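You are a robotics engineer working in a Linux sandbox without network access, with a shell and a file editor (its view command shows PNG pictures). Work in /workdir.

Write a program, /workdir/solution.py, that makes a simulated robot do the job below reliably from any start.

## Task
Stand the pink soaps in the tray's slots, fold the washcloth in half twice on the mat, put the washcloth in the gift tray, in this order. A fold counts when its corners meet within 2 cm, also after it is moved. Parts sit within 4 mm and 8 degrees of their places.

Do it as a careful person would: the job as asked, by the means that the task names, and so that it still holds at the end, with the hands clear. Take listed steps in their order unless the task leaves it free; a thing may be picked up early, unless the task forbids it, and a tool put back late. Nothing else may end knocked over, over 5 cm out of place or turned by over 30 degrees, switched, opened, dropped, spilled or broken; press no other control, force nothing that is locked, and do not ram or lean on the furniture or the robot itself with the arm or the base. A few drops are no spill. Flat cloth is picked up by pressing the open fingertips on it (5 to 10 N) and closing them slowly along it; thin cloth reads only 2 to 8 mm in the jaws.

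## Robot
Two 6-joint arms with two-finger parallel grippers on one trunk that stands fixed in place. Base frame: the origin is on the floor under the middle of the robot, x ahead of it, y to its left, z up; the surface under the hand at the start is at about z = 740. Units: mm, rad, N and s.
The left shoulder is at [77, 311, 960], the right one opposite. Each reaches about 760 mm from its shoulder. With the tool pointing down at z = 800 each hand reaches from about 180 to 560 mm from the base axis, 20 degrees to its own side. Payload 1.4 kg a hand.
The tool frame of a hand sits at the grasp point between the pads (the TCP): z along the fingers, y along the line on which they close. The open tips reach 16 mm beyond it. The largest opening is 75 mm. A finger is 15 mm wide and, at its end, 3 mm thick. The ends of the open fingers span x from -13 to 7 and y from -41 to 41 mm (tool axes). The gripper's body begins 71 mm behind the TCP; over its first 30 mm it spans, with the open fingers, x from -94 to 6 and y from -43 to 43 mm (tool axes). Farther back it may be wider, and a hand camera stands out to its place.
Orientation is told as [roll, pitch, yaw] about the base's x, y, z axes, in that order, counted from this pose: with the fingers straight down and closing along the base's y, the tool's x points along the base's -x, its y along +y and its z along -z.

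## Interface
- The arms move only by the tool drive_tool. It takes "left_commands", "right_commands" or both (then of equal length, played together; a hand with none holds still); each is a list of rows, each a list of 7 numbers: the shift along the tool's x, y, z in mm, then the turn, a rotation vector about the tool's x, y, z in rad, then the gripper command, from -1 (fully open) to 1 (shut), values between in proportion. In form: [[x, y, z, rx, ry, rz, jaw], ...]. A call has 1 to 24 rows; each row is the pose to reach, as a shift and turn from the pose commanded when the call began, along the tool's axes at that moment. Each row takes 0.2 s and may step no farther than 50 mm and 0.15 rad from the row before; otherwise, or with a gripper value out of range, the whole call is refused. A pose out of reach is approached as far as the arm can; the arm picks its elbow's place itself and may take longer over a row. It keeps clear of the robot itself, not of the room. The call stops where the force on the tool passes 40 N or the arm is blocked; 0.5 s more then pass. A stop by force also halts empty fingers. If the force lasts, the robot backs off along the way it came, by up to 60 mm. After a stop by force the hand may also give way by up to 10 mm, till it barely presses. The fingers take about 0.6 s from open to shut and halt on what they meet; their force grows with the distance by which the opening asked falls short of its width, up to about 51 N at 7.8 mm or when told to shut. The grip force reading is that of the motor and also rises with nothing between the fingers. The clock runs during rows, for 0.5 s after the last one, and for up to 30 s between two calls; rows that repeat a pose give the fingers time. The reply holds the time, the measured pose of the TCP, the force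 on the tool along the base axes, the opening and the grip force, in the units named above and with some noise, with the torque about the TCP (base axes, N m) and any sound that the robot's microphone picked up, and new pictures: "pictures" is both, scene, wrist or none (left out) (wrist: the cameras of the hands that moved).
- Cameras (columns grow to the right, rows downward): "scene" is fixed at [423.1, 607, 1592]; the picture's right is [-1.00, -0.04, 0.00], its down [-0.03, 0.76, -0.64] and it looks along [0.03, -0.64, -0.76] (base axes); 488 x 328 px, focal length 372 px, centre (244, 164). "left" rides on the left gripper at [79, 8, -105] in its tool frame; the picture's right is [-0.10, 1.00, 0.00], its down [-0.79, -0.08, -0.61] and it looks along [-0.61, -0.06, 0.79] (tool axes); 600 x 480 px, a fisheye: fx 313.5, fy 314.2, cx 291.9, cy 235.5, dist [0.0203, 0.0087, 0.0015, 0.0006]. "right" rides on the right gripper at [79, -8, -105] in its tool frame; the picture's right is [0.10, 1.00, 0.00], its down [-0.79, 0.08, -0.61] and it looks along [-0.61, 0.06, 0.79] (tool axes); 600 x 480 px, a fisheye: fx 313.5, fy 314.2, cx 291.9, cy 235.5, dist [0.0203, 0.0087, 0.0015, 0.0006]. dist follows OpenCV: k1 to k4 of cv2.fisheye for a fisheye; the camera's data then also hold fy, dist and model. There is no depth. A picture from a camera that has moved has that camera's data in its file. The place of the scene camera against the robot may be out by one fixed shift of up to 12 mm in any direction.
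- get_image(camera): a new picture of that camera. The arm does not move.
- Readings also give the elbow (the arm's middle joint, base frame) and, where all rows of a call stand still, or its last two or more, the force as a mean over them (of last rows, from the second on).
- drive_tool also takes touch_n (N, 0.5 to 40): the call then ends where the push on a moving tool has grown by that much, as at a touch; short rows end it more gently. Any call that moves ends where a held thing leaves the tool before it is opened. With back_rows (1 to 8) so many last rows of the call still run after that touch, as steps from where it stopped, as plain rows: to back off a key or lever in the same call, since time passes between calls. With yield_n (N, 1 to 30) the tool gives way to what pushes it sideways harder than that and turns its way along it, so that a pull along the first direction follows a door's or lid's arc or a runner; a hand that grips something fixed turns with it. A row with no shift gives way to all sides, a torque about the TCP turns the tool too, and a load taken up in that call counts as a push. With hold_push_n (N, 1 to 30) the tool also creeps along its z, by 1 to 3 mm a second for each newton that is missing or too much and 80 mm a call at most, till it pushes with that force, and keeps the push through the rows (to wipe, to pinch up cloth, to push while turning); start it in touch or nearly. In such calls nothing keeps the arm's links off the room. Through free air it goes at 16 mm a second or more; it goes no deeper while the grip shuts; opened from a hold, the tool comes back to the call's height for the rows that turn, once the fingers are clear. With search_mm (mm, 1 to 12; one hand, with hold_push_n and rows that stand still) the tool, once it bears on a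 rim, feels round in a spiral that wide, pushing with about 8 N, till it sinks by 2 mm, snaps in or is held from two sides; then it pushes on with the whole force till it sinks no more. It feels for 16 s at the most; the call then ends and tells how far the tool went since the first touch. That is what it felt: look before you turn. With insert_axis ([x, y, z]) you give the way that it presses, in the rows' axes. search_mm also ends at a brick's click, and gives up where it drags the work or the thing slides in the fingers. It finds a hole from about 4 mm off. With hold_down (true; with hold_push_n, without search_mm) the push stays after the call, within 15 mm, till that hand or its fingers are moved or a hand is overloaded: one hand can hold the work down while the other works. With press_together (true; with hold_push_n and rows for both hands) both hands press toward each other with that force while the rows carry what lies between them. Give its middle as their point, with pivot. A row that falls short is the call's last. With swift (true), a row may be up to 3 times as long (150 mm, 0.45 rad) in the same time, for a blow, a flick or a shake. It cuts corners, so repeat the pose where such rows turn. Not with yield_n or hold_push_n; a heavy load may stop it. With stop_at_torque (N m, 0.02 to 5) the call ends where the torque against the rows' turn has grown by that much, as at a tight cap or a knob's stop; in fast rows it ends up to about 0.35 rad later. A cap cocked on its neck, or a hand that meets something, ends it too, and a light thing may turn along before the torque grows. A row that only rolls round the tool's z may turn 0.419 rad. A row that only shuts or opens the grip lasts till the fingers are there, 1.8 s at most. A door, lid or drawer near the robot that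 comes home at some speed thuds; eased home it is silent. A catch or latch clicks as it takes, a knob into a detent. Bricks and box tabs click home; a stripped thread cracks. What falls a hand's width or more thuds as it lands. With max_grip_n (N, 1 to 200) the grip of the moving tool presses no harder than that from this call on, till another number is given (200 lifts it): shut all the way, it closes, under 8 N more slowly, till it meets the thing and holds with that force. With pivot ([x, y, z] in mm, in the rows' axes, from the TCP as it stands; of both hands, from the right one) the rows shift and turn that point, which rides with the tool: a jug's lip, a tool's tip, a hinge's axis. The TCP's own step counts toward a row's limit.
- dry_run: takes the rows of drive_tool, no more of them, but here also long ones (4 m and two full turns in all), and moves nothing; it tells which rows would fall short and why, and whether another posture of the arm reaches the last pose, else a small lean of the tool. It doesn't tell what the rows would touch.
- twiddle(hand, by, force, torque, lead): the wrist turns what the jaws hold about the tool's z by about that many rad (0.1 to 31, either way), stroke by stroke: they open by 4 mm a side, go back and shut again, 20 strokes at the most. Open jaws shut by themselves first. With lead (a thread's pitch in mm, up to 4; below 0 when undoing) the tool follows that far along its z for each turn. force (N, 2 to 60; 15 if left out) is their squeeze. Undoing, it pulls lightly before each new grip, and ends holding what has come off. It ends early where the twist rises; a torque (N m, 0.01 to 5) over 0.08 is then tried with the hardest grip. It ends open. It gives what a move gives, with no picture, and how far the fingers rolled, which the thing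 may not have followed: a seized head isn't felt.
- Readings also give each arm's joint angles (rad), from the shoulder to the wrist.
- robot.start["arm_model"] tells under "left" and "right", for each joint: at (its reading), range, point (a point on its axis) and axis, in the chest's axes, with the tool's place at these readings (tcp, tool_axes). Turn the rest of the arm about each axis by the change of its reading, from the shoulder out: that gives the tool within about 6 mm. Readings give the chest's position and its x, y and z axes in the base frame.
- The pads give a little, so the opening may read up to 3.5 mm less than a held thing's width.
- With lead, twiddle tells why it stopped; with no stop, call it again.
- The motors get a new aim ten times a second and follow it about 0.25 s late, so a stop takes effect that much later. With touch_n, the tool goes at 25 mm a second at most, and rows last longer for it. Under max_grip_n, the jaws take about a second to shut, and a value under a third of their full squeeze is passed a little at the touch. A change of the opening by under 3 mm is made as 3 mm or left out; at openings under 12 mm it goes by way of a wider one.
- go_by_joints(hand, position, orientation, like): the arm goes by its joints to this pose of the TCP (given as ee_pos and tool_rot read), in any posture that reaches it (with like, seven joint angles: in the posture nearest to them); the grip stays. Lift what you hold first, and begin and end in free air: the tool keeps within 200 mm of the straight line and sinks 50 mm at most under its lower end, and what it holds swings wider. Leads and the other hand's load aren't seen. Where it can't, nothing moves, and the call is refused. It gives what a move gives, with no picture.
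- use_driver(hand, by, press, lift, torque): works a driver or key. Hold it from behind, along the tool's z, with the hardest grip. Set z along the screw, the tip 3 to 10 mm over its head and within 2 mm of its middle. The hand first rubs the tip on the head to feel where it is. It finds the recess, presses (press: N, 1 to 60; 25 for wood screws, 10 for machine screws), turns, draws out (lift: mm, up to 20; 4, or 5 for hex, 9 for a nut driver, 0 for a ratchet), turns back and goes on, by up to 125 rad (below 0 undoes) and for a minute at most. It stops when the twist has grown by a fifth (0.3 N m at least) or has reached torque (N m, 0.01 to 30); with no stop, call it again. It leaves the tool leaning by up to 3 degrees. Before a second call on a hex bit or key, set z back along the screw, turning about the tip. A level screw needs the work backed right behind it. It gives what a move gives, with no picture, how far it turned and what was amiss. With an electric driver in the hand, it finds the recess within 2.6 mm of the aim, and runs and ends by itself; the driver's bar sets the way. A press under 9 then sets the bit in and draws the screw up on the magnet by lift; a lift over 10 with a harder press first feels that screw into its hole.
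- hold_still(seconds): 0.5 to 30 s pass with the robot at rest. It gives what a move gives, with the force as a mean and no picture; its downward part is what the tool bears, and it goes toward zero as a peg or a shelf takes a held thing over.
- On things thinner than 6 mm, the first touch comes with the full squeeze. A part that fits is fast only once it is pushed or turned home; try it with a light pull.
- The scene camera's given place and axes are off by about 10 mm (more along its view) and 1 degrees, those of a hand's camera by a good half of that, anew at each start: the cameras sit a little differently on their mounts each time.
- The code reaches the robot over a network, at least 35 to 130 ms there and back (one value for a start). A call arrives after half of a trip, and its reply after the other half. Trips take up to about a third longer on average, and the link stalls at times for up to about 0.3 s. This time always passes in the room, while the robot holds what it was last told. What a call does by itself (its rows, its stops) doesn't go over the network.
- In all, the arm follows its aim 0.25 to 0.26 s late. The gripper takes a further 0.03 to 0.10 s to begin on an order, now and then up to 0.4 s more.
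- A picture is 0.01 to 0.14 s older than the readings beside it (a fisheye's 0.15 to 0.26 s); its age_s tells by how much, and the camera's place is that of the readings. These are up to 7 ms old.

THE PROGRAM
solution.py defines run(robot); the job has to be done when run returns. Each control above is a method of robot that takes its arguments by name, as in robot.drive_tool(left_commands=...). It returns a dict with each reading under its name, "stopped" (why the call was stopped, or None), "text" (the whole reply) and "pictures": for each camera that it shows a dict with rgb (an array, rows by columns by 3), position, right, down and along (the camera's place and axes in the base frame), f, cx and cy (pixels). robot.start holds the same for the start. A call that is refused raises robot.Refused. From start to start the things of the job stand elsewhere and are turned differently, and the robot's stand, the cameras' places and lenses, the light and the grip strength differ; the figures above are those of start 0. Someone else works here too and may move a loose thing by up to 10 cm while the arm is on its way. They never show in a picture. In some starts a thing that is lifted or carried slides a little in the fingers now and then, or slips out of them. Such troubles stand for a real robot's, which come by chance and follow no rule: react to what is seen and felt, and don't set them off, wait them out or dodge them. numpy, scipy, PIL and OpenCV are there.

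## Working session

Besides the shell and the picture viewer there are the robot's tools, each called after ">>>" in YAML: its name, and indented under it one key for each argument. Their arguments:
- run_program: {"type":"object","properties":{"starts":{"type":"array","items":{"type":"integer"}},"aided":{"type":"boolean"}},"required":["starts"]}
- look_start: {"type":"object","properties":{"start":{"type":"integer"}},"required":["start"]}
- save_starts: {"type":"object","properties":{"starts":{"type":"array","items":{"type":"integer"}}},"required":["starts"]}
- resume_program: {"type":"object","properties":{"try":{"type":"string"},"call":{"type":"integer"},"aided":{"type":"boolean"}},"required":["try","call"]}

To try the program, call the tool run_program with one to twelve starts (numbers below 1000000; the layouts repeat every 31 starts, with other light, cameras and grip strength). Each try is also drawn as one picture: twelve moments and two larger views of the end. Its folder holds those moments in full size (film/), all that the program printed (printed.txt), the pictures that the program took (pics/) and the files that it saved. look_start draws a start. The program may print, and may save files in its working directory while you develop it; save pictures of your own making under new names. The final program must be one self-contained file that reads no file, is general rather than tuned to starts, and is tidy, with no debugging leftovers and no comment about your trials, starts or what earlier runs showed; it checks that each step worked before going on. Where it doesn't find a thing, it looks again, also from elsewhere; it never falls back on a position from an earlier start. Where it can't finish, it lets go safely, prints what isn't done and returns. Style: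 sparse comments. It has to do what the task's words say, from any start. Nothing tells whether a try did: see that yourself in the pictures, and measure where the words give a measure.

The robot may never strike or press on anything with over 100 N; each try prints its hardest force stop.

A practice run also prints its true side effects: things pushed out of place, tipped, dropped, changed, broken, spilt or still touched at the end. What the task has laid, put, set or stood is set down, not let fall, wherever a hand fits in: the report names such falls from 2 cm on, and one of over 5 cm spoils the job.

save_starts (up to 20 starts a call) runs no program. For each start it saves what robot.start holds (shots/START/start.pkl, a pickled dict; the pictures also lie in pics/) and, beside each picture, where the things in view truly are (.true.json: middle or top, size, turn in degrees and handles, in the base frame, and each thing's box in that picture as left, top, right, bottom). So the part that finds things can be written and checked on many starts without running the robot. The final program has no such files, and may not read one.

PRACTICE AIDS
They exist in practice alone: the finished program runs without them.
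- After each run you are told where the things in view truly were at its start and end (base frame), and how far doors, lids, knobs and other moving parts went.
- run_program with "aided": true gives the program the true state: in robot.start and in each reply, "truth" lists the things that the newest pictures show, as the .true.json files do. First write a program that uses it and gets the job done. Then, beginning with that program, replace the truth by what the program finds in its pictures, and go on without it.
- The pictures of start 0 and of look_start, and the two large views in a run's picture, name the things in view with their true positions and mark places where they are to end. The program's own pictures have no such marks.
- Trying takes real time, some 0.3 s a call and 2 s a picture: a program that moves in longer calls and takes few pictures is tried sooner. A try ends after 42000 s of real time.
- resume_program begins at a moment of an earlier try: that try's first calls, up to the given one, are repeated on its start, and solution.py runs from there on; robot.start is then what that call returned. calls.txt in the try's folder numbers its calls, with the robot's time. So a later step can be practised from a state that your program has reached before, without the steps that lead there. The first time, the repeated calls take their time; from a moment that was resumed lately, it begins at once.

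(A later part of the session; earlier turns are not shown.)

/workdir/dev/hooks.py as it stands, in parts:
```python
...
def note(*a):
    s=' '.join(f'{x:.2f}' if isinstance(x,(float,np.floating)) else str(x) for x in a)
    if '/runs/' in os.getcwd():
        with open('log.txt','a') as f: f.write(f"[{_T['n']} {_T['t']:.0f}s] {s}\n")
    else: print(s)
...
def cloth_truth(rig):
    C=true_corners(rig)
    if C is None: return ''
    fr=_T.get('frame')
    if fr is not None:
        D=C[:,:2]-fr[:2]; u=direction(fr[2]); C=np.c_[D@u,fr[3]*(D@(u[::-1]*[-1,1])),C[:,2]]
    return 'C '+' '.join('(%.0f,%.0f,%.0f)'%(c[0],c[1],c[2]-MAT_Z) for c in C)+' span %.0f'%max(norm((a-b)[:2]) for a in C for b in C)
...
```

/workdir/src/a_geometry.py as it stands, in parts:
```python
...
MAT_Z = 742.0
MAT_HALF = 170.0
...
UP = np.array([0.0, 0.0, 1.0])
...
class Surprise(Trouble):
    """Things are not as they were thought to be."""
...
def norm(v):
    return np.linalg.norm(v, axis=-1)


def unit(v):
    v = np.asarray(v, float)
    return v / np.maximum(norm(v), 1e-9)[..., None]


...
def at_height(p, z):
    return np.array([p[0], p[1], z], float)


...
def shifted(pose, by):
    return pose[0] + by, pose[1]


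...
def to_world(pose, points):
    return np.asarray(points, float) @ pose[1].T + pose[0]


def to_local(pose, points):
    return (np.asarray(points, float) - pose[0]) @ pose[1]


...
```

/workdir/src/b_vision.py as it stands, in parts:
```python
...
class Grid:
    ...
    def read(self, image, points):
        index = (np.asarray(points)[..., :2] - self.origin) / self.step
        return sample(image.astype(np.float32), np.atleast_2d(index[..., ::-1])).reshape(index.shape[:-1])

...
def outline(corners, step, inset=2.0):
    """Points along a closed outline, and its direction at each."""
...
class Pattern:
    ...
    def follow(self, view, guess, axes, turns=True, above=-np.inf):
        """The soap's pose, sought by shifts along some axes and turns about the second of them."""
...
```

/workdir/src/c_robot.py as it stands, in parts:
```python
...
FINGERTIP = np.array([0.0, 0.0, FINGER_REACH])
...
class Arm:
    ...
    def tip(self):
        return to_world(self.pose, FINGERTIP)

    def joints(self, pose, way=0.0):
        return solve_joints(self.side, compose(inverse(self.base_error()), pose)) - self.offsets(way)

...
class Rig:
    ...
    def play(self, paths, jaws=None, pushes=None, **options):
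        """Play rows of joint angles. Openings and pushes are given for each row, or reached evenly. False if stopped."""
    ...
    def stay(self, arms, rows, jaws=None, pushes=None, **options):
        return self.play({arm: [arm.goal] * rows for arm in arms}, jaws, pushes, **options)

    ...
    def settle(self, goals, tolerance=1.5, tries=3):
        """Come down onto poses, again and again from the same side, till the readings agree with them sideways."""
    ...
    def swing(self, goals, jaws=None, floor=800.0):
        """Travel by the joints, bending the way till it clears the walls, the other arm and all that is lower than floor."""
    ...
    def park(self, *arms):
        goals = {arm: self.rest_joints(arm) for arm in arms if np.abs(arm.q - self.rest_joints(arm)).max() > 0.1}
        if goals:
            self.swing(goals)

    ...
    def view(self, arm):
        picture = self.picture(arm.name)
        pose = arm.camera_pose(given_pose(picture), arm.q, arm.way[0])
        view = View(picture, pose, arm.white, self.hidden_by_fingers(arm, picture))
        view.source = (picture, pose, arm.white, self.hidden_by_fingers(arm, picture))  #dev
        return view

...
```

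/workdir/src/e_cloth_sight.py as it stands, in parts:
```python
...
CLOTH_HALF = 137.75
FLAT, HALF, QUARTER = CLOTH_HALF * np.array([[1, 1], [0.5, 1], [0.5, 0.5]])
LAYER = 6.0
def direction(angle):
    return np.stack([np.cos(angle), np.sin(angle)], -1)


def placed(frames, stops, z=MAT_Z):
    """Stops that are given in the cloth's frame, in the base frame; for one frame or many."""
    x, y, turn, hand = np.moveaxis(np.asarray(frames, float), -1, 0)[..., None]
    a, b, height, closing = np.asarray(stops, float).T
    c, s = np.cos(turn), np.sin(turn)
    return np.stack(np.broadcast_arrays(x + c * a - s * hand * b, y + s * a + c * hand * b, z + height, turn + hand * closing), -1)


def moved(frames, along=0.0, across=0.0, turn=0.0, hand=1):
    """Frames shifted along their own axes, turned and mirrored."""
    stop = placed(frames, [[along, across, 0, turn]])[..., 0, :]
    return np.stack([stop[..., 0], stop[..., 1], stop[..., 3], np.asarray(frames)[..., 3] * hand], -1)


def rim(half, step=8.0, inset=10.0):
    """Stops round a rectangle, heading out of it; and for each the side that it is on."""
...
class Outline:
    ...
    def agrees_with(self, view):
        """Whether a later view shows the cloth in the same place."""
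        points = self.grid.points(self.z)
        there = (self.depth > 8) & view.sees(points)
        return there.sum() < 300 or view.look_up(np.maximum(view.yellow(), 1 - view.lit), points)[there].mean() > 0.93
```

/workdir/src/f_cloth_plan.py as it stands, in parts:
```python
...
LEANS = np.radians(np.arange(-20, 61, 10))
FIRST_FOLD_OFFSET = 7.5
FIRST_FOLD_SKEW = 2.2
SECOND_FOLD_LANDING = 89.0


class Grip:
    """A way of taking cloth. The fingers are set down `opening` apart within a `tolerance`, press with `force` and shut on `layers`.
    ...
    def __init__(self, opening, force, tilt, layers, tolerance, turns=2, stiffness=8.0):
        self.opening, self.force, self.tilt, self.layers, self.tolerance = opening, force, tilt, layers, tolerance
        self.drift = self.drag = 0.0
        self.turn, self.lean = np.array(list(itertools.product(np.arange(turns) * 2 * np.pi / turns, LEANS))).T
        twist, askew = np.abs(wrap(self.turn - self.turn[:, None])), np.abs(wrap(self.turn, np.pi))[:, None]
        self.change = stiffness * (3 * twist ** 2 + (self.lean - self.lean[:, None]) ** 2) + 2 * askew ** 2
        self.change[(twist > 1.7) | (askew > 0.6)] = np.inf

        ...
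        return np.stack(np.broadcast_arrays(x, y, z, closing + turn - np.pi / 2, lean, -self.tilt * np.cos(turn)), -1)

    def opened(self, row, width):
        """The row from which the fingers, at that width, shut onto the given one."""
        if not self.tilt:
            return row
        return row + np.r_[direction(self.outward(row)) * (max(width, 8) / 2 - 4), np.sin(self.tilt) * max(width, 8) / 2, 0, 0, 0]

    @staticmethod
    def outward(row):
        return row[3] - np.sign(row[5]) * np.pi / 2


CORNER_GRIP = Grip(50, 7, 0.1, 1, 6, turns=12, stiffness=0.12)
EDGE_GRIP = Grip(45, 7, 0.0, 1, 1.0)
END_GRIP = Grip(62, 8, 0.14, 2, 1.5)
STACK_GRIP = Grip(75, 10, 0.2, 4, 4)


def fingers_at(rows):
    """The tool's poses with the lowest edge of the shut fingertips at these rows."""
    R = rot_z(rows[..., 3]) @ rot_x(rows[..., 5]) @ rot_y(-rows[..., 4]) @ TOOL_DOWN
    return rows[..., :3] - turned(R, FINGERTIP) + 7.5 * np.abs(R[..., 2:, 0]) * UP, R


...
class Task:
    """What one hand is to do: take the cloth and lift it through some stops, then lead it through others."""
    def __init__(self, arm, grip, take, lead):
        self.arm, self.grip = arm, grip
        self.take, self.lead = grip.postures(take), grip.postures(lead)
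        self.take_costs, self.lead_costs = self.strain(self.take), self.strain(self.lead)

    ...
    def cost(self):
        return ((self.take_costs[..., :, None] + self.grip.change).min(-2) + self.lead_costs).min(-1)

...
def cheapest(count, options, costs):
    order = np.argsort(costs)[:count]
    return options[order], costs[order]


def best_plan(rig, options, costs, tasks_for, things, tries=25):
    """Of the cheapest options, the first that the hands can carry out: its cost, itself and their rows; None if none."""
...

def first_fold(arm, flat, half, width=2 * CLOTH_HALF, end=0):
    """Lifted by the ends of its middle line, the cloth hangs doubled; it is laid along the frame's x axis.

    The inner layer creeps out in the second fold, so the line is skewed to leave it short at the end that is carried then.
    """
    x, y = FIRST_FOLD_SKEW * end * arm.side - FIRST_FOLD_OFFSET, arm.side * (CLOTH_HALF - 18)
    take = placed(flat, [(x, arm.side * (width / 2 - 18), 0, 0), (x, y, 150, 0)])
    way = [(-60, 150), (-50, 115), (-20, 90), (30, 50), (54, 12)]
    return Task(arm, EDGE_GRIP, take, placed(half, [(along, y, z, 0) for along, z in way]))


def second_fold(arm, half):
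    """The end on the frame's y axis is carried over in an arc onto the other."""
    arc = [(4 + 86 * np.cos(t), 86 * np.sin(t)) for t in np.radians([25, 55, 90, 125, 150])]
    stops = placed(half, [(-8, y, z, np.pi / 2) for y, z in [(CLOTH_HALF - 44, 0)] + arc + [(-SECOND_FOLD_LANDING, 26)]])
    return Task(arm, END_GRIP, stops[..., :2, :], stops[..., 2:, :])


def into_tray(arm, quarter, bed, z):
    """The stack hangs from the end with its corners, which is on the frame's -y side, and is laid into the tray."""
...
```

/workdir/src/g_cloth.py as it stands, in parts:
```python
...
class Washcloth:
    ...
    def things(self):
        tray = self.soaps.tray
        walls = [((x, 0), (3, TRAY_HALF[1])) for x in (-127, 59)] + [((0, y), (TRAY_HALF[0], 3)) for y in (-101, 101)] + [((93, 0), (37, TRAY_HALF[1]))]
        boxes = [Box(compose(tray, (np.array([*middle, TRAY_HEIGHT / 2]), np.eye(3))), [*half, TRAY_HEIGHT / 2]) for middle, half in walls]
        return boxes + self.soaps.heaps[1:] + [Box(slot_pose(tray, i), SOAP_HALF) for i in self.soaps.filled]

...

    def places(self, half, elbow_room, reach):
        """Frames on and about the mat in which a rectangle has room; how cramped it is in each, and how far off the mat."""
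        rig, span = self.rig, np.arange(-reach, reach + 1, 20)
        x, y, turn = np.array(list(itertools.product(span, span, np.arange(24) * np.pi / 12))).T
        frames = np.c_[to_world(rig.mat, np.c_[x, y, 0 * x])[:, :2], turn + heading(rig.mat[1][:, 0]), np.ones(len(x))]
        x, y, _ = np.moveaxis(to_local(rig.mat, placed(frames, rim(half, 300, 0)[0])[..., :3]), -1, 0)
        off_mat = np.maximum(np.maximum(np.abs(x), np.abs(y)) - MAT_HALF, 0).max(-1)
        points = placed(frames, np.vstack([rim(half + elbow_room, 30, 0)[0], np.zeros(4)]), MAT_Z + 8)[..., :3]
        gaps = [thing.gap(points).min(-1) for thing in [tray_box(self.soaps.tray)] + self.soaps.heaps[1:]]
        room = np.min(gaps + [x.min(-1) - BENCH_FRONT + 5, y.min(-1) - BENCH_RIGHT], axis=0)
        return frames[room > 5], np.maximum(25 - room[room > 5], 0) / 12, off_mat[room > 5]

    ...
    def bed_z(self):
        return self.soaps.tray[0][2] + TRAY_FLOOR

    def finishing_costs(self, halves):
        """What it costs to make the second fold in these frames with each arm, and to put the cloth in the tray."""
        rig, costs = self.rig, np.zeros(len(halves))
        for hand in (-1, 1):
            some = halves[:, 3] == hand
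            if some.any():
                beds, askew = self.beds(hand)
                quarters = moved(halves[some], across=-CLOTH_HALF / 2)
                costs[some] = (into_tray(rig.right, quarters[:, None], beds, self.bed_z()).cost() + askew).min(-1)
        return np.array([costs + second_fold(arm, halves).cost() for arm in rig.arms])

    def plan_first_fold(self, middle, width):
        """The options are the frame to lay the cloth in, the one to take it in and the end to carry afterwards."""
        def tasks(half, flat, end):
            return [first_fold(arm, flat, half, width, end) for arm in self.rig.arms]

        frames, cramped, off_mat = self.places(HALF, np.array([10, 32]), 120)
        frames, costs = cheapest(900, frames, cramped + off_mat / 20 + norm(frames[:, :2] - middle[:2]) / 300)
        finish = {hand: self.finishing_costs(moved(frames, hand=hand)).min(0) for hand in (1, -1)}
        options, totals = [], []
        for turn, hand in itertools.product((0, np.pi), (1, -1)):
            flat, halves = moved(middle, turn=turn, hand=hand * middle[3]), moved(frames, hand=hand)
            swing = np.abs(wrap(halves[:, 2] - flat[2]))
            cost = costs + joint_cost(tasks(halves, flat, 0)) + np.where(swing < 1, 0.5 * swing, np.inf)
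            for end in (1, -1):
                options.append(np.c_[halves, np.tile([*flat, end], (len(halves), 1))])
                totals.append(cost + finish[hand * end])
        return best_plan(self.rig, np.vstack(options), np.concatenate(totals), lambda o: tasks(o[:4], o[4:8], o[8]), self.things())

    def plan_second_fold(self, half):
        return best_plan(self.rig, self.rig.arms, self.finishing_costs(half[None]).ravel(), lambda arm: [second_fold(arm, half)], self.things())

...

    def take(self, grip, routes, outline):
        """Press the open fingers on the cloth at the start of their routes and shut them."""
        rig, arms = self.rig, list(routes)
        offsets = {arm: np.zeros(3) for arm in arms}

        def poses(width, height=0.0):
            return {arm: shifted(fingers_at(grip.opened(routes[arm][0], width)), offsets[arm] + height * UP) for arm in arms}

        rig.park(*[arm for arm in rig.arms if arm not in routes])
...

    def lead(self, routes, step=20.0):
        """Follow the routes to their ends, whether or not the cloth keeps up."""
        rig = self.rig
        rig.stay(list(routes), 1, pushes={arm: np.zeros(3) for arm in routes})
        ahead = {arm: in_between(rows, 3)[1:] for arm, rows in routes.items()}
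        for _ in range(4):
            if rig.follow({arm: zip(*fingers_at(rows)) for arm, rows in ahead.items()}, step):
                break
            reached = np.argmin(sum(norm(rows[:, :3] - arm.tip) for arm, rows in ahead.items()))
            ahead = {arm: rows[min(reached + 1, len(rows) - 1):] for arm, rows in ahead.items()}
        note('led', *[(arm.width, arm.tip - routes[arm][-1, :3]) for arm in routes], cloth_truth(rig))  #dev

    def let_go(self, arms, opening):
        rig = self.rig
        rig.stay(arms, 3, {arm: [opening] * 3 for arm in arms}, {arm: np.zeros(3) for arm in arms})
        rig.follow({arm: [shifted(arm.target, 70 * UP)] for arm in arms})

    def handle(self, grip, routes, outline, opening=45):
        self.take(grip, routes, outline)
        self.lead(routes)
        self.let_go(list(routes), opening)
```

View /workdir/out/a.png

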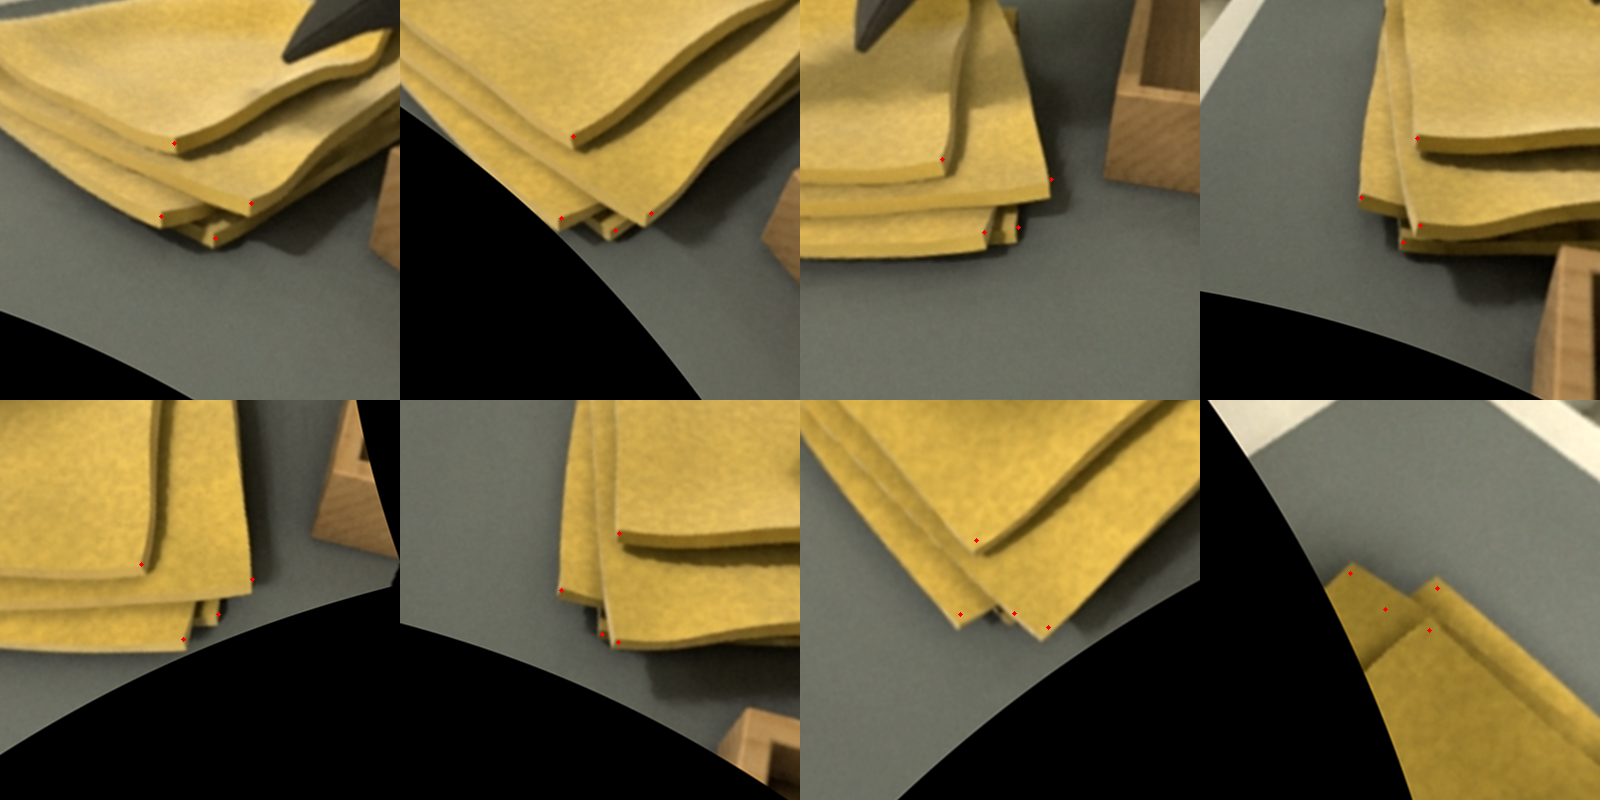

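```bash
cd /workdir && cat dev/off.py dev/t26.py dev/lib.py dev/mock.py; cat src/a_geometry.py | sed -n 1,205p
```

```text
exec(open('/workdir/dev/lib.py').read())
class Rb:
    def __init__(s,S): s.start=pickle.load(open(f'/workdir/shots/{S}/start.pkl','rb'))
    def get_image(s,camera): return {'stopped':None,'text':'','pictures':s.start['pictures']}
def setup(S):
    rig=Rig(Rb(S)); T=things(S)
    mat=[t for t in T if t['name']=='mat'][0]; tray=[t for t in T if t['name']=='gift tray' and 'centre' in t][0]
    c=np.array(mat['top'],float); yaw=heading(c)+wrap(np.radians(mat['yaw'])-heading(c),np.pi/2)
    rig.mat=(at_height(c,MAT_Z),rot_z(yaw))
    soaps=Soaps(rig); soaps.tray=(at_height(tray['centre'],TABLE_Z),rot_z(np.radians(tray['yaw']))); soaps.filled=[0,1,2,3]
    bar=[t for t in T if 'banded' in t['name']]
    soaps.heaps=[None]+[Box((np.array(b['centre'],float),rot_z(np.radians(b['yaw']))),np.array(b['size'])/2) for b in bar[:1]]
    for a in rig.arms: a.q=a.goal=rig.rest_joints(a)
    cloth=[t for t in T if t['name']=='washcloth'][0]
    return rig,Washcloth(rig,soaps),cloth,T
exec(open('/workdir/dev/off.py').read())
V='-v' in sys.argv
if not V: note=lambda *a:None
for S in map(int,[a for a in sys.argv[1:] if a!='-v']):
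    rig,w,cloth,T=setup(S); t=time.time()
    C=np.array(cloth['own_corners'])[:,:2]; mid=np.array(cloth.get('centre',cloth.get('top')))[:2]
    corners=[(C[i],heading(mid-C[i]),0) for i in (3,2)]; O=type('O',(),{'centre':mid})
    def loc(f): return np.r_[to_local(rig.mat,at_height(f,0))[:2],np.degrees(wrap(f[2]-heading(rig.mat[1][:,0]))),f[3]].round().astype(int).tolist()
    fr,co=w.flat_places(); out=[S,'best',loc(fr[0]),round(co[0],1)]
    p=w.plan_spreading(corners,O,fr,co)
    if not p:
        p=w.plan_dragging(corners[0],O,fr[0,:2],200); out+=['DRAG',p and loc(p[1])]; flat=fr[0]
    else: flat=p[1][:4]; out+=['spread',loc(flat),round(p[0],1)]
    p=w.plan_first_fold(flat,270); out+=['f1',p and (loc(p[1]),int(p[1][8]),round(float(p[0]),1))]
    if p:
        half=moved(p[1][:4],hand=p[1][8]); p=w.plan_second_fold(half); out+=['f2',p and (p[1].name[0],round(float(p[0]),1))]
        p=w.plan_into_tray(moved(half,across=-CLOTH_HALF/2)); out+=['tray',p and round(p[0],1)]
    print(*out,'%.0fs'%(time.time()-t))
import glob,pickle,json,time,os,sys
for _f in sorted(glob.glob('/workdir/src/*.py')): exec(compile(open(_f).read(),_f,'exec'))
exec(compile(open('/workdir/dev/hooks.py').read(),'hooks','exec'))
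np.set_printoptions(precision=2,suppress=True,linewidth=220)
def things(s):
    o={}
    for c in ['scene','right','left']:
        for t in json.load(open(f'/workdir/shots/{s%31}/pics/000_{c}.true.json'))['things']: o[(t['name'],tuple(t.get('centre',t.get('top'))))]=t
    return list(o.values())
def sheet(ims,n,f=1.0,name='out/a.png'):
    h=max(i.shape[0] for i in ims); w=max(i.shape[1] for i in ims)
    ims=[np.pad(i if i.ndim==3 else np.dstack([i]*3),((0,h-i.shape[0]),(0,w-i.shape[1]),(0,0))) for i in ims]
    while len(ims)%n: ims.append(ims[0]*0)
    im=np.vstack([np.hstack(ims[i:i+n]) for i in range(0,len(ims),n)]).astype(np.uint8)
    cv2.imwrite('/workdir/'+name,cv2.resize(im,None,fx=f,fy=f,interpolation=cv2.INTER_AREA if f<1 else cv2.INTER_CUBIC))
# python3 dev/mock.py exp/x.py [start]: runs an experiment against a kinematic dummy (pictures = those of the start) to catch crashes
exec(open('/workdir/dev/lib.py').read())
S=int(sys.argv[2]) if len(sys.argv)>2 else 0
st=pickle.load(open(f'/workdir/shots/{S}/start.pkl','rb'))
class Rb:
    start=st; rows=0
    def get_image(s,camera): return {'stopped':None,'text':'','pictures':st['pictures'],'truth':things(S)}
    def hold_still(s,**k): return {'stopped':None,'text':''}
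    def drive_tool(s,**k):
        for n,v in k.items():
            if not n.endswith('commands'): continue
            v=np.array(v); d=np.diff(np.vstack([np.zeros(7),v]),axis=0); assert norm(d[:,:3]).max()<50 and norm(d[:,3:6]).max()<0.15 and len(v)<=24,(d)
        Rb.rows+=len(v)+2.5
        return {'stopped':None,'text':'','left_gripper_force':50,'right_gripper_force':50}
_p=Rig.play
def play(s,paths,*a,**k):
    r=_p(s,paths,*a,**k)
    for arm in paths: arm.q=arm.goal; arm.width=max(arm.jaw,5)
    return r
Rig.play=play
exec(open(sys.argv[1]).read())
if '-v' not in sys.argv: note=lambda *a:None
t=time.time(); run(Rb()); print('ok',time.time()-t,'sim s',Rb.rows*0.2)
"""Stand the soaps in the tray, spread the washcloth, fold it twice and lay it in the tray.

Lengths are in mm and angles in rad; a pose is a pair (position, rotation matrix) in the base frame.
"""
import copy
import functools
import itertools

import cv2
import numpy as np
from scipy import ndimage

TABLE_Z = 740.0
MAT_Z = 742.0
MAT_HALF = 170.0
# The bench in the mat's frame: its front edge, and the walls behind it and on its right.
BENCH_FRONT, BENCH_BACK, BENCH_RIGHT = -190.0, 510.0, -470.0
TRAY_HALF = np.array([130.0, 104.0])
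TRAY_HEIGHT = 30.0
TRAY_FLOOR = 5.0
SLOT_X = 94.0
SLOT_YS = (-75.0, -25.0, 25.0, 75.0)
SLOT_HALF = np.array([28.0, 13.0])
BED_X = -34.0
BED_HALF = np.array([90.0, 98.0])
SOAP_HALF = np.array([27.0, 12.0, 27.0])
SOAP_ROUNDING = 2.0
FINGER_REACH = 16.0
FULL_OPENING = 75.0

UP = np.array([0.0, 0.0, 1.0])
TOOL_DOWN = np.diag([-1.0, 1.0, -1.0])


class Trouble(Exception):
    """A step could not be done."""


class Surprise(Trouble):
    """Things are not as they were thought to be."""


# ---------------------------------------------------------------- geometry

def rot(vector):
    return cv2.Rodrigues(np.asarray(vector, float))[0]


def rotvec(R):
    return cv2.Rodrigues(np.ascontiguousarray(R, float))[0].ravel()


def rot_about(axis, angle):
    R = np.zeros(np.shape(angle) + (3, 3))
    i, j = (axis + 1) % 3, (axis + 2) % 3
    R[..., axis, axis] = 1
    R[..., i, i] = R[..., j, j] = np.cos(angle)
    R[..., i, j], R[..., j, i] = -np.sin(angle), np.sin(angle)
    return R


def rot_x(angle):
    return rot_about(0, angle)


def rot_y(angle):
    return rot_about(1, angle)


def rot_z(angle):
    return rot_about(2, angle)


def turned(R, v):
    return (R @ np.asarray(v, float)[..., None])[..., 0]


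def norm(v):
    return np.linalg.norm(v, axis=-1)


def unit(v):
    v = np.asarray(v, float)
    return v / np.maximum(norm(v), 1e-9)[..., None]


def wrap(a, period=2 * np.pi):
    return (a + period / 2) % period - period / 2


def heading(v):
    return np.arctan2(v[..., 1], v[..., 0])


def at_height(p, z):
    return np.array([p[0], p[1], z], float)


def hand_turn(yaw, lean=0.0):
    """Fingers down, turned by yaw, their tips swung by lean away from the camera's side."""
    return rot_z(yaw) @ rot_y(-lean) @ TOOL_DOWN


def compose(a, b):
    return a[0] + turned(a[1], b[0]), a[1] @ b[1]


def inverse(a):
    back = np.swapaxes(a[1], -1, -2)
    return -turned(back, a[0]), back


def shifted(pose, by):
    return pose[0] + by, pose[1]


def blend(a, b, t):
    return a[0] + t * (b[0] - a[0]), rot(t * rotvec(b[1] @ a[1].T)) @ a[1]


def to_world(pose, points):
    return np.asarray(points, float) @ pose[1].T + pose[0]


def to_local(pose, points):
    return (np.asarray(points, float) - pose[0]) @ pose[1]


def carried(poses, points):
    """The points at each of many poses."""
    return points @ np.swapaxes(poses[1], -1, -2) + poses[0][..., None, :]


class Box:
    def __init__(self, pose, half):
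        self.pose, self.half = pose, np.asarray(half, float)

    def gap(self, points):
        beyond = np.abs(to_local(self.pose, points)) - self.half
        return norm(np.maximum(beyond, 0)) + np.minimum(beyond.max(-1), 0)

    def corners(self):
        return to_world(self.pose, np.array(list(itertools.product((-1, 1), repeat=3))) * self.half)


def twist(axis, through, about):
    return np.r_[np.cross(axis, about - through), axis]


def frame_twists(pose, about):
    """How a point and its axes move with shifts and turns along the axes of pose."""
    return [np.r_[a, 0, 0, 0] for a in pose[1].T] + [twist(a, pose[0], about) for a in pose[1].T]


# ---------------------------------------------------------------- arm kinematics

SIDE = {"left": 1, "right": -1}
JOINT_LOW = np.array([-2.583, -1.535, 0.40, -1.535, 0.035, -2.059])
JOINT_HIGH = np.array([3.019, 2.059, 3.054, 1.535, 3.106, 2.059])
UPPER_ARM, FOREARM, WRIST_LINK = 264.0, np.array([245.0, 0.0, 60.0]), 74.0
WRIST_TO_TCP = np.array([44.0, 0.0, 166.3])
FLANGE = np.array([[0.0, 0.0, 1.0], [0.0, 1.0, 0.0], [-1.0, 0.0, 0.0]])


def arm_base(side):
    return np.array([60.0, 300.0 * side, 960.0])


def chain(side, q):
    """The tool's pose, a point on each joint's axis, and the axes; for one set of joint angles or many."""
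    q = np.moveaxis(q, -1, 0)
    R = rot_z(-side * q[0])
    axes = [-side * R[..., 2]] + [R[..., 1]] * 3
    points = [arm_base(side) + reach * R[..., 0] for reach in (0, 20)]
    for angle, link in zip((q[1], q[2] - np.pi / 2, q[3]), (UPPER_ARM * UP, FOREARM, [WRIST_LINK, 0, 0])):
        R = R @ rot_y(angle)
        points.append(points[-1] + R @ link)
    axes.append(side * R[..., 2])
    R = R @ rot_z(side * (q[4] - np.pi / 2))
    axes.append(-side * R[..., 0])
    R = R @ rot_x(-side * q[5]) @ FLANGE
    return (points[-1] + R @ WRIST_TO_TCP, R), np.stack(points + points[-1:], -2), np.stack(axes, -2)


def solve_joints(side, pose):
    """Elbow-up joint angles for one pose or many, regardless of their limits; NaN beyond the arm's length."""
    wrist = pose[0] - pose[1] @ WRIST_TO_TCP - arm_base(side)
    azimuth = heading(wrist)
    M = rot_z(-azimuth) @ pose[1] @ FLANGE.T
    pitch = np.arctan2(-M[..., 2, 0], M[..., 0, 0])
    r = norm(wrist[..., :2]) - 20 - WRIST_LINK * np.cos(pitch)
    z = wrist[..., 2] + WRIST_LINK * np.sin(pitch)
    fore = norm(FOREARM)
    cosine = (r * r + z * z - UPPER_ARM ** 2 - fore ** 2) / (2 * UPPER_ARM * fore)
    bend = np.arccos(np.where(np.abs(cosine) <= 1, cosine, np.nan))
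    q2 = np.arctan2(r, z) - np.arctan2(fore * np.sin(bend), UPPER_ARM + fore * np.cos(bend))
    q3 = bend + np.arctan2(FOREARM[2], FOREARM[0])
    return np.stack([-side * azimuth, q2, q3, pitch - q2 - q3 + np.pi / 2,
                     np.pi / 2 + side * np.arcsin(np.clip(M[..., 1, 0], -1, 1)),
                     -side * np.arctan2(-M[..., 1, 2], M[..., 1, 1])], -1)


def joint_margin(q):
    return np.nan_to_num(np.minimum(q - JOINT_LOW, JOINT_HIGH - q).min(-1), nan=-1.0)
```

```bash
cd /workdir && cp -r src old/src_0107 && python3 - <<'EOF'
import re
p='src/f_cloth_plan.py'; s=open(p).read()
s=s.replace('''FIRST_FOLD_OFFSET = 7.5
FIRST_FOLD_SKEW = 2.2
SECOND_FOLD_LANDING = 89.0
''','''FIRST_FOLD_OFFSET = 7.5
SECOND_FOLD_LANDING = 89.0
# The inner layer creeps out in the second fold; shifted by this much beforehand, it does so at both ends alike.
TOP_LAYER_SHIFT = 9.0
''')
s=s.replace("        self.drift = self.drag = 0.0\n","")
s=s.replace('''    @staticmethod
    def outward(row):
        return row[3] - np.sign(row[5]) * np.pi / 2
''','''    @staticmethod
    def outward(row):
        return row[3] - np.sign(row[5]) * np.pi / 2

    def snag(self, mat, stops):
        """From 0 to 1, how likely the outer finger is to run into the mat's edge."""
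        def inset(reach):
            points = stops[..., :3] + reach * np.concatenate([direction(stops[..., 3]), 0 * stops[..., :1]], -1)
            return MAT_HALF - np.abs(to_local(mat, points)[..., :2]).max(-1)

        return np.clip(np.minimum(18 - inset(self.opening - 4), 22 + inset(4)) / 15, 0, 1) ** 2
''')
s=s.replace('''END_GRIP = Grip(62, 8, 0.14, 2, 1.5)
STACK_GRIP = Grip(75, 10, 0.2, 4, 4)
''','''END_GRIP = Grip(62, 6, 0.14, 2, 8)
STACK_GRIP = Grip(75, 9, 0.2, 4, 8)
STROKE = Grip(30, 2.5, 0.0, 2, 20)
''')
s=s.replace('''        self.arm, self.grip = arm, grip
        self.take,''','''        self.arm, self.grip, self.start = arm, grip, take[..., 0, :]
        self.take,''')
s=s.replace('''def first_fold(arm, flat, half, width=2 * CLOTH_HALF, end=0):
    """Lifted by the ends of its middle line, the cloth hangs doubled; it is laid along the frame's x axis.

    The inner layer creeps out in the second fold, so the line is skewed to leave it short at the end that is carried then.
    """
    x, y = FIRST_FOLD_SKEW * end * arm.side - FIRST_FOLD_OFFSET, arm.side * (CLOTH_HALF - 18)
''','''def first_fold(arm, flat, half, width=2 * CLOTH_HALF):
    """Lifted by the ends of its middle line, the cloth hangs doubled; it is laid along the frame's x axis."""
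    x, y = -FIRST_FOLD_OFFSET, arm.side * (CLOTH_HALF - 18)
''')
s=s.replace('''def second_fold(arm, half):''','''def stroking(arm, half):
    """The top layer is drawn toward the end that stays."""
    stops = placed(half, [(20, y, 2 * LAYER - 4, np.pi / 2) for y in (-82, -102)])
    return Task(arm, STROKE, stops[..., :1, :], stops[..., 1:, :])


def second_fold(arm, half):''')
open(p,'w').write(s)

p='src/g_cloth.py'; s=open(p).read()
a=s.index("    def take(self, grip"); b=s.index("    def lead(self, routes")
s=s[:a]+'''    def press(self, grip, routes, outline):
        """Press the open fingers on the cloth at the start of their routes; how far off the hands were aimed for that."""
        rig, arms = self.rig, list(routes)
        offsets = {arm: np.zeros(3) for arm in arms}

        def poses(height):
            return {arm: shifted(fingers_at(grip.opened(routes[arm][0], grip.opening)), offsets[arm] + height * UP) for arm in arms}

        rig.park(*[arm for arm in rig.arms if arm not in routes])
        rig.swing({arm: arm.joints(pose) for arm, pose in poses(70).items()}, {arm: grip.opening for arm in arms})
        if outline and not all(outline.agrees_with(rig.view(arm)) for arm in arms):
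            raise Surprise("the washcloth is no longer where it was")
        for attempt in range(3):
            rig.settle(poses(10 + LAYER * grip.layers), min(grip.tolerance, 3))
            rig.follow({arm: [pose] for arm, pose in poses(2).items()}, 12)
            rig.stay(arms, 2, pushes={arm: -grip.force * UP for arm in arms}, max_grip_n=200)
            slides = {arm: grip.slide(arm, routes[arm][0]) for arm in arms}
            note('pressed', *[(slides[arm][:2], arm.tip[2] - MAT_Z, arm.force[2]) for arm in arms])  #dev
            if attempt == 2 or max(map(norm, slides.values())) < grip.tolerance:
                break
            rig.follow({arm: [pose] for arm, pose in poses(8 + LAYER * grip.layers).items()}, 12, pushes={arm: np.zeros(3) for arm in arms})
            offsets = {arm: offsets[arm] - (0.9, 0.6)[attempt] * slides[arm] for arm in arms}
        return offsets

    def shut(self, grip, routes, offsets):
        """Shut the pressed fingers. In a sweep the hands lean into it and go ahead of the jaws, so that the inner fingers stay put."""
        rig, arms = self.rig, list(routes)
        widths = np.r_[np.arange(grip.opening, 12, -7 if grip.tilt else -11), 0, 0]
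        paths = {arm: [arm.joints(shifted(fingers_at(grip.opened(routes[arm][0], width)), offsets[arm]), arm.way[0]) for width in np.r_[widths, 0]] for arm in arms}
        pushes = {arm: [-grip.force * at_height(0.55 * bool(grip.tilt) * direction(grip.outward(routes[arm][0])), 1)] * (len(widths) + 1) for arm in arms}
        if not rig.play(paths, {arm: np.r_[grip.opening, widths] for arm in arms}, pushes):
            rig.stay(arms, 3, {arm: [0] * 3 for arm in arms}, {arm: -0.5 * grip.force * UP for arm in arms})
        note('shut', *[(arm.width, grip.slide(arm, routes[arm][0])[:2]) for arm in arms], cloth_truth(rig))  #dev
        jammed = [arm for arm in arms if arm.width > 8 + 4 * grip.layers]
        if jammed:
            rig.follow({arm: [shifted(arm.target, 6 * UP)] * 3 for arm in jammed}, 3, pushes={arm: np.zeros(3) for arm in jammed})
            note('JAMMED', *[arm.width for arm in arms])  #dev
        if min(arm.width for arm in arms) < 1.8:
            self.let_go(arms, grip.opening)
            raise Surprise("the fingers missed the washcloth")

    def stroke(self, half, distance, outline):
        """Draw the top layer of the once folded cloth along its crease."""
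        rig = self.rig
        plan = best_plan(rig, rig.arms, [stroking(arm, half).cost() for arm in rig.arms], lambda arm: [stroking(arm, half)], self.things())
        if plan is None:
            raise Surprise("the folded washcloth is out of reach")
        _, arm, routes = plan
        self.press(STROKE, routes, outline)
        start, way = arm.tip, unit(routes[arm][1, :3] - routes[arm][0, :3])
        for _ in range(4):
            missing = distance - (arm.tip - start) @ way
            if missing > 1:
                rig.follow({arm: [shifted(arm.target, missing * way)]}, 6)
        note('stroked', distance, (arm.tip - start) @ way, arm.force, cloth_truth(rig))  #dev
        rig.follow({arm: [shifted(arm.pose, 70 * UP)]}, 15, pushes={arm: np.zeros(3)})

'''+s[b:]
s=s.replace('''        self.take(grip, routes, outline)
''','''        self.shut(grip, routes, self.press(grip, routes, outline))
''')
s=s.replace('''                costs[some] = (into_tray(rig.right, quarters[:, None], beds, self.bed_z()).cost() + askew).min(-1)
        return np.array([costs + second_fold(arm, halves).cost() for arm in rig.arms])
''','''                task = into_tray(rig.right, quarters[:, None], beds, self.bed_z())
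                costs[some] = (task.cost() + askew + 3 * STACK_GRIP.snag(rig.mat, task.start)).min(-1)
        tasks = [second_fold(arm, halves) for arm in rig.arms]
        return np.array([costs + task.cost() + 5 * END_GRIP.snag(rig.mat, task.start) for task in tasks])
''')
s=s.replace('''        def tasks(half, flat, end):
            return [first_fold(arm, flat, half, width, end) for arm in self.rig.arms]
''','''        def tasks(half, flat):
            return [first_fold(arm, flat, half, width) for arm in self.rig.arms]
''').replace("tasks(halves, flat, 0)","tasks(halves, flat)").replace("tasks(o[:4], o[4:8], o[8])","tasks(o[:4], o[4:8])")
s=s.replace("cheapest(900, frames, cramped + off_mat / 20 + norm(frames[:, :2] - middle[:2]) / 300)","cheapest(1800, frames, cramped + off_mat / 25 + norm(frames[:, :2] - middle[:2]) / 300)")
open(p,'w').write(s)

p='src/f_cloth_plan.py'; s=open(p).read()
s=s.replace('''    def snag(self, mat, stops):''','''    def slide(self, arm, row):
        """How far the fingers are, sideways, from where they would shut onto a row."""
        return at_height(arm.tip - to_world(fingers_at(self.opened(row, arm.width)), FINGERTIP), 0)

    def snag(self, mat, stops):''')
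open(p,'w').write(s)

p='dev/t26.py'; s=open(p).read()
s=s.replace("p=w.plan_second_fold(half); out+=['f2',p and (p[1].name[0],round(float(p[0]),1))]","p=w.plan_second_fold(half); out+=['f2',p and (p[1].name[0],round(float(p[0]),1)),'snag',round(float(END_GRIP.snag(rig.mat,second_fold(rig.left,half).start)),1),round(float(STACK_GRIP.snag(rig.mat,into_tray(rig.left,moved(half,across=-CLOTH_HALF/2),half,0).start)),1),'off',int(np.abs(to_local(rig.mat,placed(half,rim(HALF,300,0)[0])[:,:3])[:,:2]).max()-170)]")
open(p,'w').write(s)
EOF
nproc; seq 0 30 | xargs -P 8 -n 4 python3 dev/t26.py | sort -n | cut -c1-210
```

```text
2
0 best [-20, 60, 0, 1] 0.8 spread [-40, 40, 0, 1] 5.3 f1 ([-60, 100, 0, 1], 1, 4.0) f2 ('l', 0.0) snag 0.0 0.0 off 67 tray 0.0 12s
1 best [0, 60, 15, 1] 1.3 spread [-20, 80, -180, -1] 5.2 f1 ([-60, 0, 0, 1], 1, 0.5) f2 ('l', 0.1) snag 0.0 0.0 off -32 tray 0.1 11s
2 best [20, 40, 0, 1] 0.2 spread [-20, 40, 0, 1] 4.3 f1 ([-20, 40, -45, 1], 1, 1.9) f2 ('l', 0.1) snag 0.0 0.0 off 16 tray 0.0 13s
3 best [-20, 100, 0, 1] 1.7 spread [-20, 100, 0, 1] 5.9 f1 ([-20, 100, 0, 1], 1, 4.1) f2 ('l', 0.2) snag 0.0 0.0 off 67 tray 0.1 9s
4 best [20, 40, 60, 1] 2.0 DRAG [20, 40, 90, 1] f1 ([0, 40, 60, 1], -1, 1.0) f2 ('r', 0.0) snag 0.0 0.0 off -1 tray 0.0 21s
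5 best [-20, 40, 0, 1] 0.3 spread [-20, 60, 0, 1] 4.4 f1 ([-20, 40, -45, 1], 1, 2.9) f2 ('l', 0.1) snag 0.0 0.0 off 16 tray 0.0 13s
6 best [-20, 80, 0, 1] 1.2 spread [-20, 80, 0, 1] 5.4 f1 ([-80, 0, 0, 1], -1, 0.7) f2 ('r', 0.1) snag 0.0 0.0 off -21 tray 0.1 12s
7 best [-20, 80, 0, 1] 1.2 spread [-40, 60, -180, -1] 5.9 f1 ([-60, 100, 0, 1], 1, 3.0) f2 ('l', 0.0) snag 0.0 0.0 off 67 tray 0.0 6s
8 best [0, 80, 75, 1] 2.2 DRAG [0, 80, 90, 1] f1 ([0, 40, 60, 1], -1, 0.6) f2 ('r', 0.0) snag 0.0 0.0 off -1 tray 0.0 23s
9 best [-20, 80, 0, 1] 1.1 spread [-20, 80, 0, 1] 4.9 f1 ([-20, 40, -45, 1], 1, 3.2) f2 ('l', 0.1) snag 0.0 0.0 off 16 tray 0.0 10s
10 best [-20, 80, 0, 1] 1.0 spread [-20, 80, -180, -1] 5.1 f1 ([-40, 100, 0, 1], 1, 2.8) f2 ('l', 0.0) snag 0.0 0.0 off 67 tray 0.0 11s
11 best [0, 140, 15, 1] 2.9 spread [0, 140, 15, 1] 6.7 f1 ([-40, 0, 15, 1], -1, 0.9) f2 ('r', 0.3) snag 0.0 0.0 off -19 tray 0.3 5s
12 best [20, 100, 0, 1] 1.5 spread [20, 100, 0, 1] 4.5 f1 ([-20, 20, -45, 1], 1, 1.3) f2 ('l', 0.0) snag 0.0 0.0 off -3 tray 0.0 10s
13 best [-20, 60, 0, 1] 0.8 spread [-40, 40, 0, 1] 5.1 f1 ([-100, 0, 0, 1], 1, 0.4) f2 ('l', 0.1) snag 0.0 0.0 off -1 tray 0.0 13s
14 best [20, 100, 0, 1] 1.5 spread [60, 100, 0, 1] 5.2 f1 ([-20, 20, -45, 1], 1, 0.9) f2 ('l', 0.0) snag 0.0 0.0 off -3 tray 0.0 10s
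15 best [-40, 60, 0, 1] 1.3 spread [-20, 100, -180, -1] 5.6 f1 ([-40, 0, 0, 1], -1, 0.6) f2 ('r', 0.3) snag 0.0 0.0 off -32 tray 0.3 11s
16 best [-20, 20, 0, 1] 0.0 spread [0, 0, 0, 1] 5.1 f1 ([0, 0, 0, 1], 1, 0.1) f2 ('l', 0.0) snag 0.0 0.0 off -32 tray 0.0 15s
17 best [-20, 0, 0, 1] 0.0 spread [0, 0, 0, 1] 4.0 f1 ([0, 0, 0, 1], 1, 0.0) f2 ('l', 0.0) snag 0.0 0.0 off -32 tray 0.0 16s
18 best [-20, 60, 0, 1] 0.6 spread [-20, 60, -180, -1] 4.6 f1 ([-80, 0, 0, 1], 1, 0.3) f2 ('l', 0.0) snag 0.0 0.0 off -21 tray 0.0 12s
19 best [-20, 80, 0, 1] 1.1 spread [-20, 100, 0, 1] 5.7 f1 ([-100, 0, 0, 1], -1, 1.5) f2 ('r', 0.3) snag 0.0 0.0 off -1 tray 0.3 6s
20 best [-20, 100, 0, 1] 1.8 spread [-20, 100, 0, 1] 5.4 f1 ([-20, 40, -45, 1], 1, 2.9) f2 ('l', 0.1) snag 0.0 0.0 off 16 tray 0.0 10s
21 best [20, 80, 75, 1] 3.6 DRAG [20, 80, 90, 1] f1 ([0, 40, 60, 1], -1, 1.6) f2 ('r', 0.0) snag 0.0 0.0 off -1 tray 0.0 19s
22 best [0, 80, 75, 1] 2.2 DRAG [20, 100, 90, 1] f1 ([0, 40, 60, 1], -1, 0.6) f2 ('r', 0.0) snag 0.0 0.0 off -1 tray 0.0 19s
23 best [-20, 20, 0, 1] 0.0 spread [-20, 20, 0, 1] 3.3 f1 ([-40, 0, 0, 1], 1, 0.2) f2 ('l', 0.0) snag 0.0 0.0 off -32 tray 0.0 5s
24 best [0, 100, 0, 1] 1.5 spread [20, 100, 0, 1] 5.8 f1 ([-40, 40, -45, 1], 1, 3.7) f2 ('l', 0.3) snag 0.0 0.1 off 16 tray 0.0 8s
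25 best [-20, 80, 0, 1] 1.0 spread [-20, 80, -180, -1] 4.1 f1 ([-20, 40, -45, 1], 1, 3.2) f2 ('l', 0.1) snag 0.0 0.0 off 16 tray 0.0 11s
26 best [-20, 100, 0, 1] 1.8 spread [-20, 100, 0, 1] 5.7 f1 ([-60, 20, -30, 1], 1, 3.4) f2 ('l', 0.3) snag 0.1 0.0 off 18 tray 0.0 10s
27 best [0, 0, -15, 1] 0.0 spread [0, 0, -15, 1] 2.8 f1 ([0, 0, -15, 1], 1, 0.0) f2 ('l', 0.0) snag 0.0 0.0 off -19 tray 0.0 15s
28 best [-20, 60, 0, 1] 0.6 spread [-20, 80, 0, 1] 3.1 f1 ([-20, 20, -45, 1], 1, 1.4) f2 ('l', 0.0) snag 0.0 0.0 off -3 tray 0.0 13s
29 best [-20, 20, 0, 1] 0.2 spread [-20, 60, 0, 1] 3.3 f1 ([-100, 0, 0, 1], 1, 1.5) f2 ('l', 0.0) snag 0.0 0.0 off -1 tray 0.0 20s
30 best [-20, 40, 0, 1] 0.3 spread [-20, 40, 0, 1] 4.5 f1 ([-60, 100, 0, 1], 1, 3.1) f2 ('l', 0.0) snag 0.0 0.0 off 67 tray 0.0 13s
```

```bash
cd /workdir && python3 - <<'EOF'
p='src/g_cloth.py'; s=open(p).read()
s=s.replace("cheapest(1800, frames, cramped + off_mat / 25 + norm(frames[:, :2] - middle[:2]) / 300)","cheapest(1500, frames, cramped + (off_mat / 25) ** 1.5 + norm(frames[:, :2] - middle[:2]) / 300)")
s=s.replace("self.places(HALF, np.array([10, 32]), 120)","self.places(HALF, np.array([10, 30]), 120, 13)")
s=s.replace('''    def places(self, half, elbow_room, reach):''','''    def places(self, half, elbow_room, reach, step=20):''').replace("np.arange(-reach, reach + 1, 20)","np.arange(-reach, reach + 1, step)")
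open(p,'w').write(s)
EOF
for a in "0 3 7" "10 30 26"; do python3 dev/t26.py $a & done | sort -n | cut -c1-210; sed -n 1,140p src/b_vision.py
```

```text
0 best [-20, 60, 0, 1] 0.8 spread [-40, 40, 0, 1] 5.3 f1 ([-55, 88, 0, 1], 1, 4.5) f2 ('l', 0.9) snag 0.2 0.0 off 55 tray 0.0 3s
3 best [-20, 100, 0, 1] 1.7 spread [-20, 100, 0, 1] 5.9 f1 ([-107, 36, 0, 1], -1, 4.4) f2 ('r', 3.3) snag 0.0 1.0 off 5 tray 0.3 3s
7 best [-20, 80, 0, 1] 1.2 spread [-40, 60, -180, -1] 5.9 f1 ([-29, 36, 45, 1], -1, 3.4) f2 ('r', 0.1) snag 0.0 0.0 off 12 tray 0.0 5s
10 best [-20, 80, 0, 1] 1.0 spread [-20, 80, -180, -1] 5.1 f1 ([-29, 88, 0, 1], 1, 4.3) f2 ('l', 0.9) snag 0.2 0.0 off 55 tray 0.0 3s
26 best [-20, 100, 0, 1] 1.8 spread [-20, 100, 0, 1] 5.7 f1 ([-29, 36, -45, 1], 1, 2.9) f2 ('l', 0.1) snag 0.0 0.0 off 12 tray 0.0 3s
30 best [-20, 40, 0, 1] 0.3 spread [-20, 40, 0, 1] 4.5 f1 ([-29, 36, 45, 1], -1, 3.0) f2 ('r', 0.1) snag 0.0 0.0 off 12 tray 0.0 3s
# ---------------------------------------------------------------- pictures

def sample(image, pixels):
    pixels = np.asarray(pixels, np.float32)
    shape = pixels.shape[:-1]
    out = cv2.remap(image, pixels.reshape(-1, shape[-1], 2), None, cv2.INTER_LINEAR,
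                    borderMode=cv2.BORDER_CONSTANT, borderValue=0)
    return out.reshape(shape + image.shape[2:])


def disc(radius):
    return cv2.getStructuringElement(cv2.MORPH_ELLIPSE, (2 * int(radius) + 1,) * 2)


def ramp(x, low, high):
    return np.clip((x - low) / (high - low), 0, 1).astype(np.float32)


def given_pose(picture):
    axes = np.array([picture["right"], picture["down"], picture["along"]], float).T
    return np.array(picture["position"], float), rot(rotvec(axes))


class Grid:
    """A level raster over the table, indexed by x and then y."""

    def __init__(self, centre, half, step):
        self.step = step
        self.origin = np.asarray(centre[:2], float) - half
        self.shape = tuple(np.round(2 * np.broadcast_to(half, 2) / step).astype(int) + 1)
        self.xy = self.origin + step * np.moveaxis(np.indices(self.shape), 0, -1)

    def points(self, z):
        return np.dstack([self.xy, np.broadcast_to(float(z), self.shape)])

    def place(self, index):
        return self.origin + self.step * np.asarray(index, float)

    def read(self, image, points):
        index = (np.asarray(points)[..., :2] - self.origin) / self.step
        return sample(image.astype(np.float32), np.atleast_2d(index[..., ::-1])).reshape(index.shape[:-1])

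    def box(self, pose, half):
        local = to_local(pose, self.points(pose[0][2]))
        return (np.abs(local[..., :2]) <= half[:2]).all(-1)


class Heap:
    """Something shapeless that covers the marked cells of a grid up to a height."""

    def __init__(self, grid, mask, top):
        self.grid, self.mask, self.top = grid, mask, top
        self.distance = ndimage.distance_transform_edt(~mask) * grid.step if mask.any() else np.full(grid.shape, 1e3)

    def gap(self, points):
        index = np.clip(np.round((points[..., :2] - self.grid.origin) / self.grid.step).astype(int), 0, np.array(self.grid.shape) - 1)
        beside, above = self.distance[index[..., 0], index[..., 1]], points[..., 2] - self.top
        return np.where(beside > 0, np.hypot(beside, np.maximum(above, 0)), above)


class View:
    """A picture with its camera's pose. red and blue are log colour ratios against green, zero on the table."""

    def __init__(self, picture, pose, white=None, hidden=None):
        self.pose = pose
        self.focal = np.array([picture["f"], picture.get("fy", picture["f"])], float)
        self.centre = np.array([picture["cx"], picture["cy"]], float)
        self.dist = picture.get("dist")
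        rgb = picture["rgb"].astype(np.float32)
        smooth = np.log(cv2.GaussianBlur(rgb, (0, 0), 0.8) + 2)
        chroma = smooth[..., [0, 2]] - smooth[..., 1:2]
        self.rgb = cv2.GaussianBlur(rgb, (0, 0), 0.5)
        self.grey = self.rgb.mean(2)
        self.level = np.percentile(self.grey, 85)
        self.white = self.table_colour(chroma) if white is None else white
        self.red, self.blue = np.moveaxis((chroma - self.white).astype(np.float32), 2, 0)
        self.open = np.ones_like(self.grey) if hidden is None else (~hidden).astype(np.float32)
        self.open[self.grey < 0.06 * self.level] = 0
        self.lit = ramp(self.grey, 0.1 * self.level, 0.2 * self.level)

    def unmasked(self):
        view = copy.copy(self)
        view.open = np.ones_like(self.open)
        return view

    def table_colour(self, chroma):
        pixels = self.project(Grid((500, -50), np.array([250, 450]), 8).points(TABLE_Z))
        grey, colour = sample(self.grey, pixels).ravel(), sample(chroma, pixels).reshape(-1, 2)
        plain = (grey > 5) & (colour[:, 1] > -0.35) & (colour[:, 0] - colour[:, 1] < 0.45)
        return np.median(colour[plain & (grey >= np.percentile(grey[plain], 60))], axis=0)

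    def bend(self, angle):
        k, s = self.dist, angle * angle
        return 1 + s * (k[0] + s * (k[1] + s * (k[2] + s * k[3])))

    def project(self, points):
        X = to_local(self.pose, points)
        if self.dist is None:
            return X[..., :2] / np.maximum(X[..., 2:], 1e-3) * self.focal + self.centre
        radius = norm(X[..., :2]) + 1e-9
        angle = np.arctan2(radius, X[..., 2])
        return X[..., :2] * (angle * self.bend(angle) / radius)[..., None] * self.focal + self.centre

    def rays(self, pixels):
        m = (np.asarray(pixels, float) - self.centre) / self.focal
        radius = norm(m) + 1e-9
        angle = np.arctan(radius)
        if self.dist is not None:
            for _ in range(8):
                angle = radius / self.bend(angle)
        local = np.concatenate([m * (np.sin(angle) / radius)[..., None], np.cos(angle)[..., None]], -1)
        return local @ self.pose[1].T

    def on_plane(self, pixels, z):
        rays = self.rays(pixels)
        return self.pose[0] + rays * ((z - self.pose[0][2]) / np.minimum(rays[..., 2], -1e-3))[..., None]

    def look_up(self, image, points):
        return sample(image, self.project(points))

    def sees(self, points):
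        return self.look_up(self.open, points) > 0.9

    def wood(self):
        hue = -self.blue / np.maximum(self.red, 0.02)
        return ramp(self.red, 0.1, 0.16) * ramp(hue, 0.8, 1.1) * ramp(-hue, -2.7, -2.3) * self.lit

    def yellow(self):
        return ramp(-self.blue, 0.22, 0.34) * ramp(-self.blue - 2.4 * self.red, -0.04, 0.04) * self.lit

    def green(self):
        return ramp(-self.red, 0.14, 0.22) * self.lit

    def pink(self):
        return ramp(self.red + 0.8 * self.blue, 0.05, 0.13) * ramp(self.red, 0.08, 0.14) * self.lit

    def pinkness(self):
        return np.maximum(self.red + 0.8 * self.blue, 0) * self.lit

    def plain(self):
```

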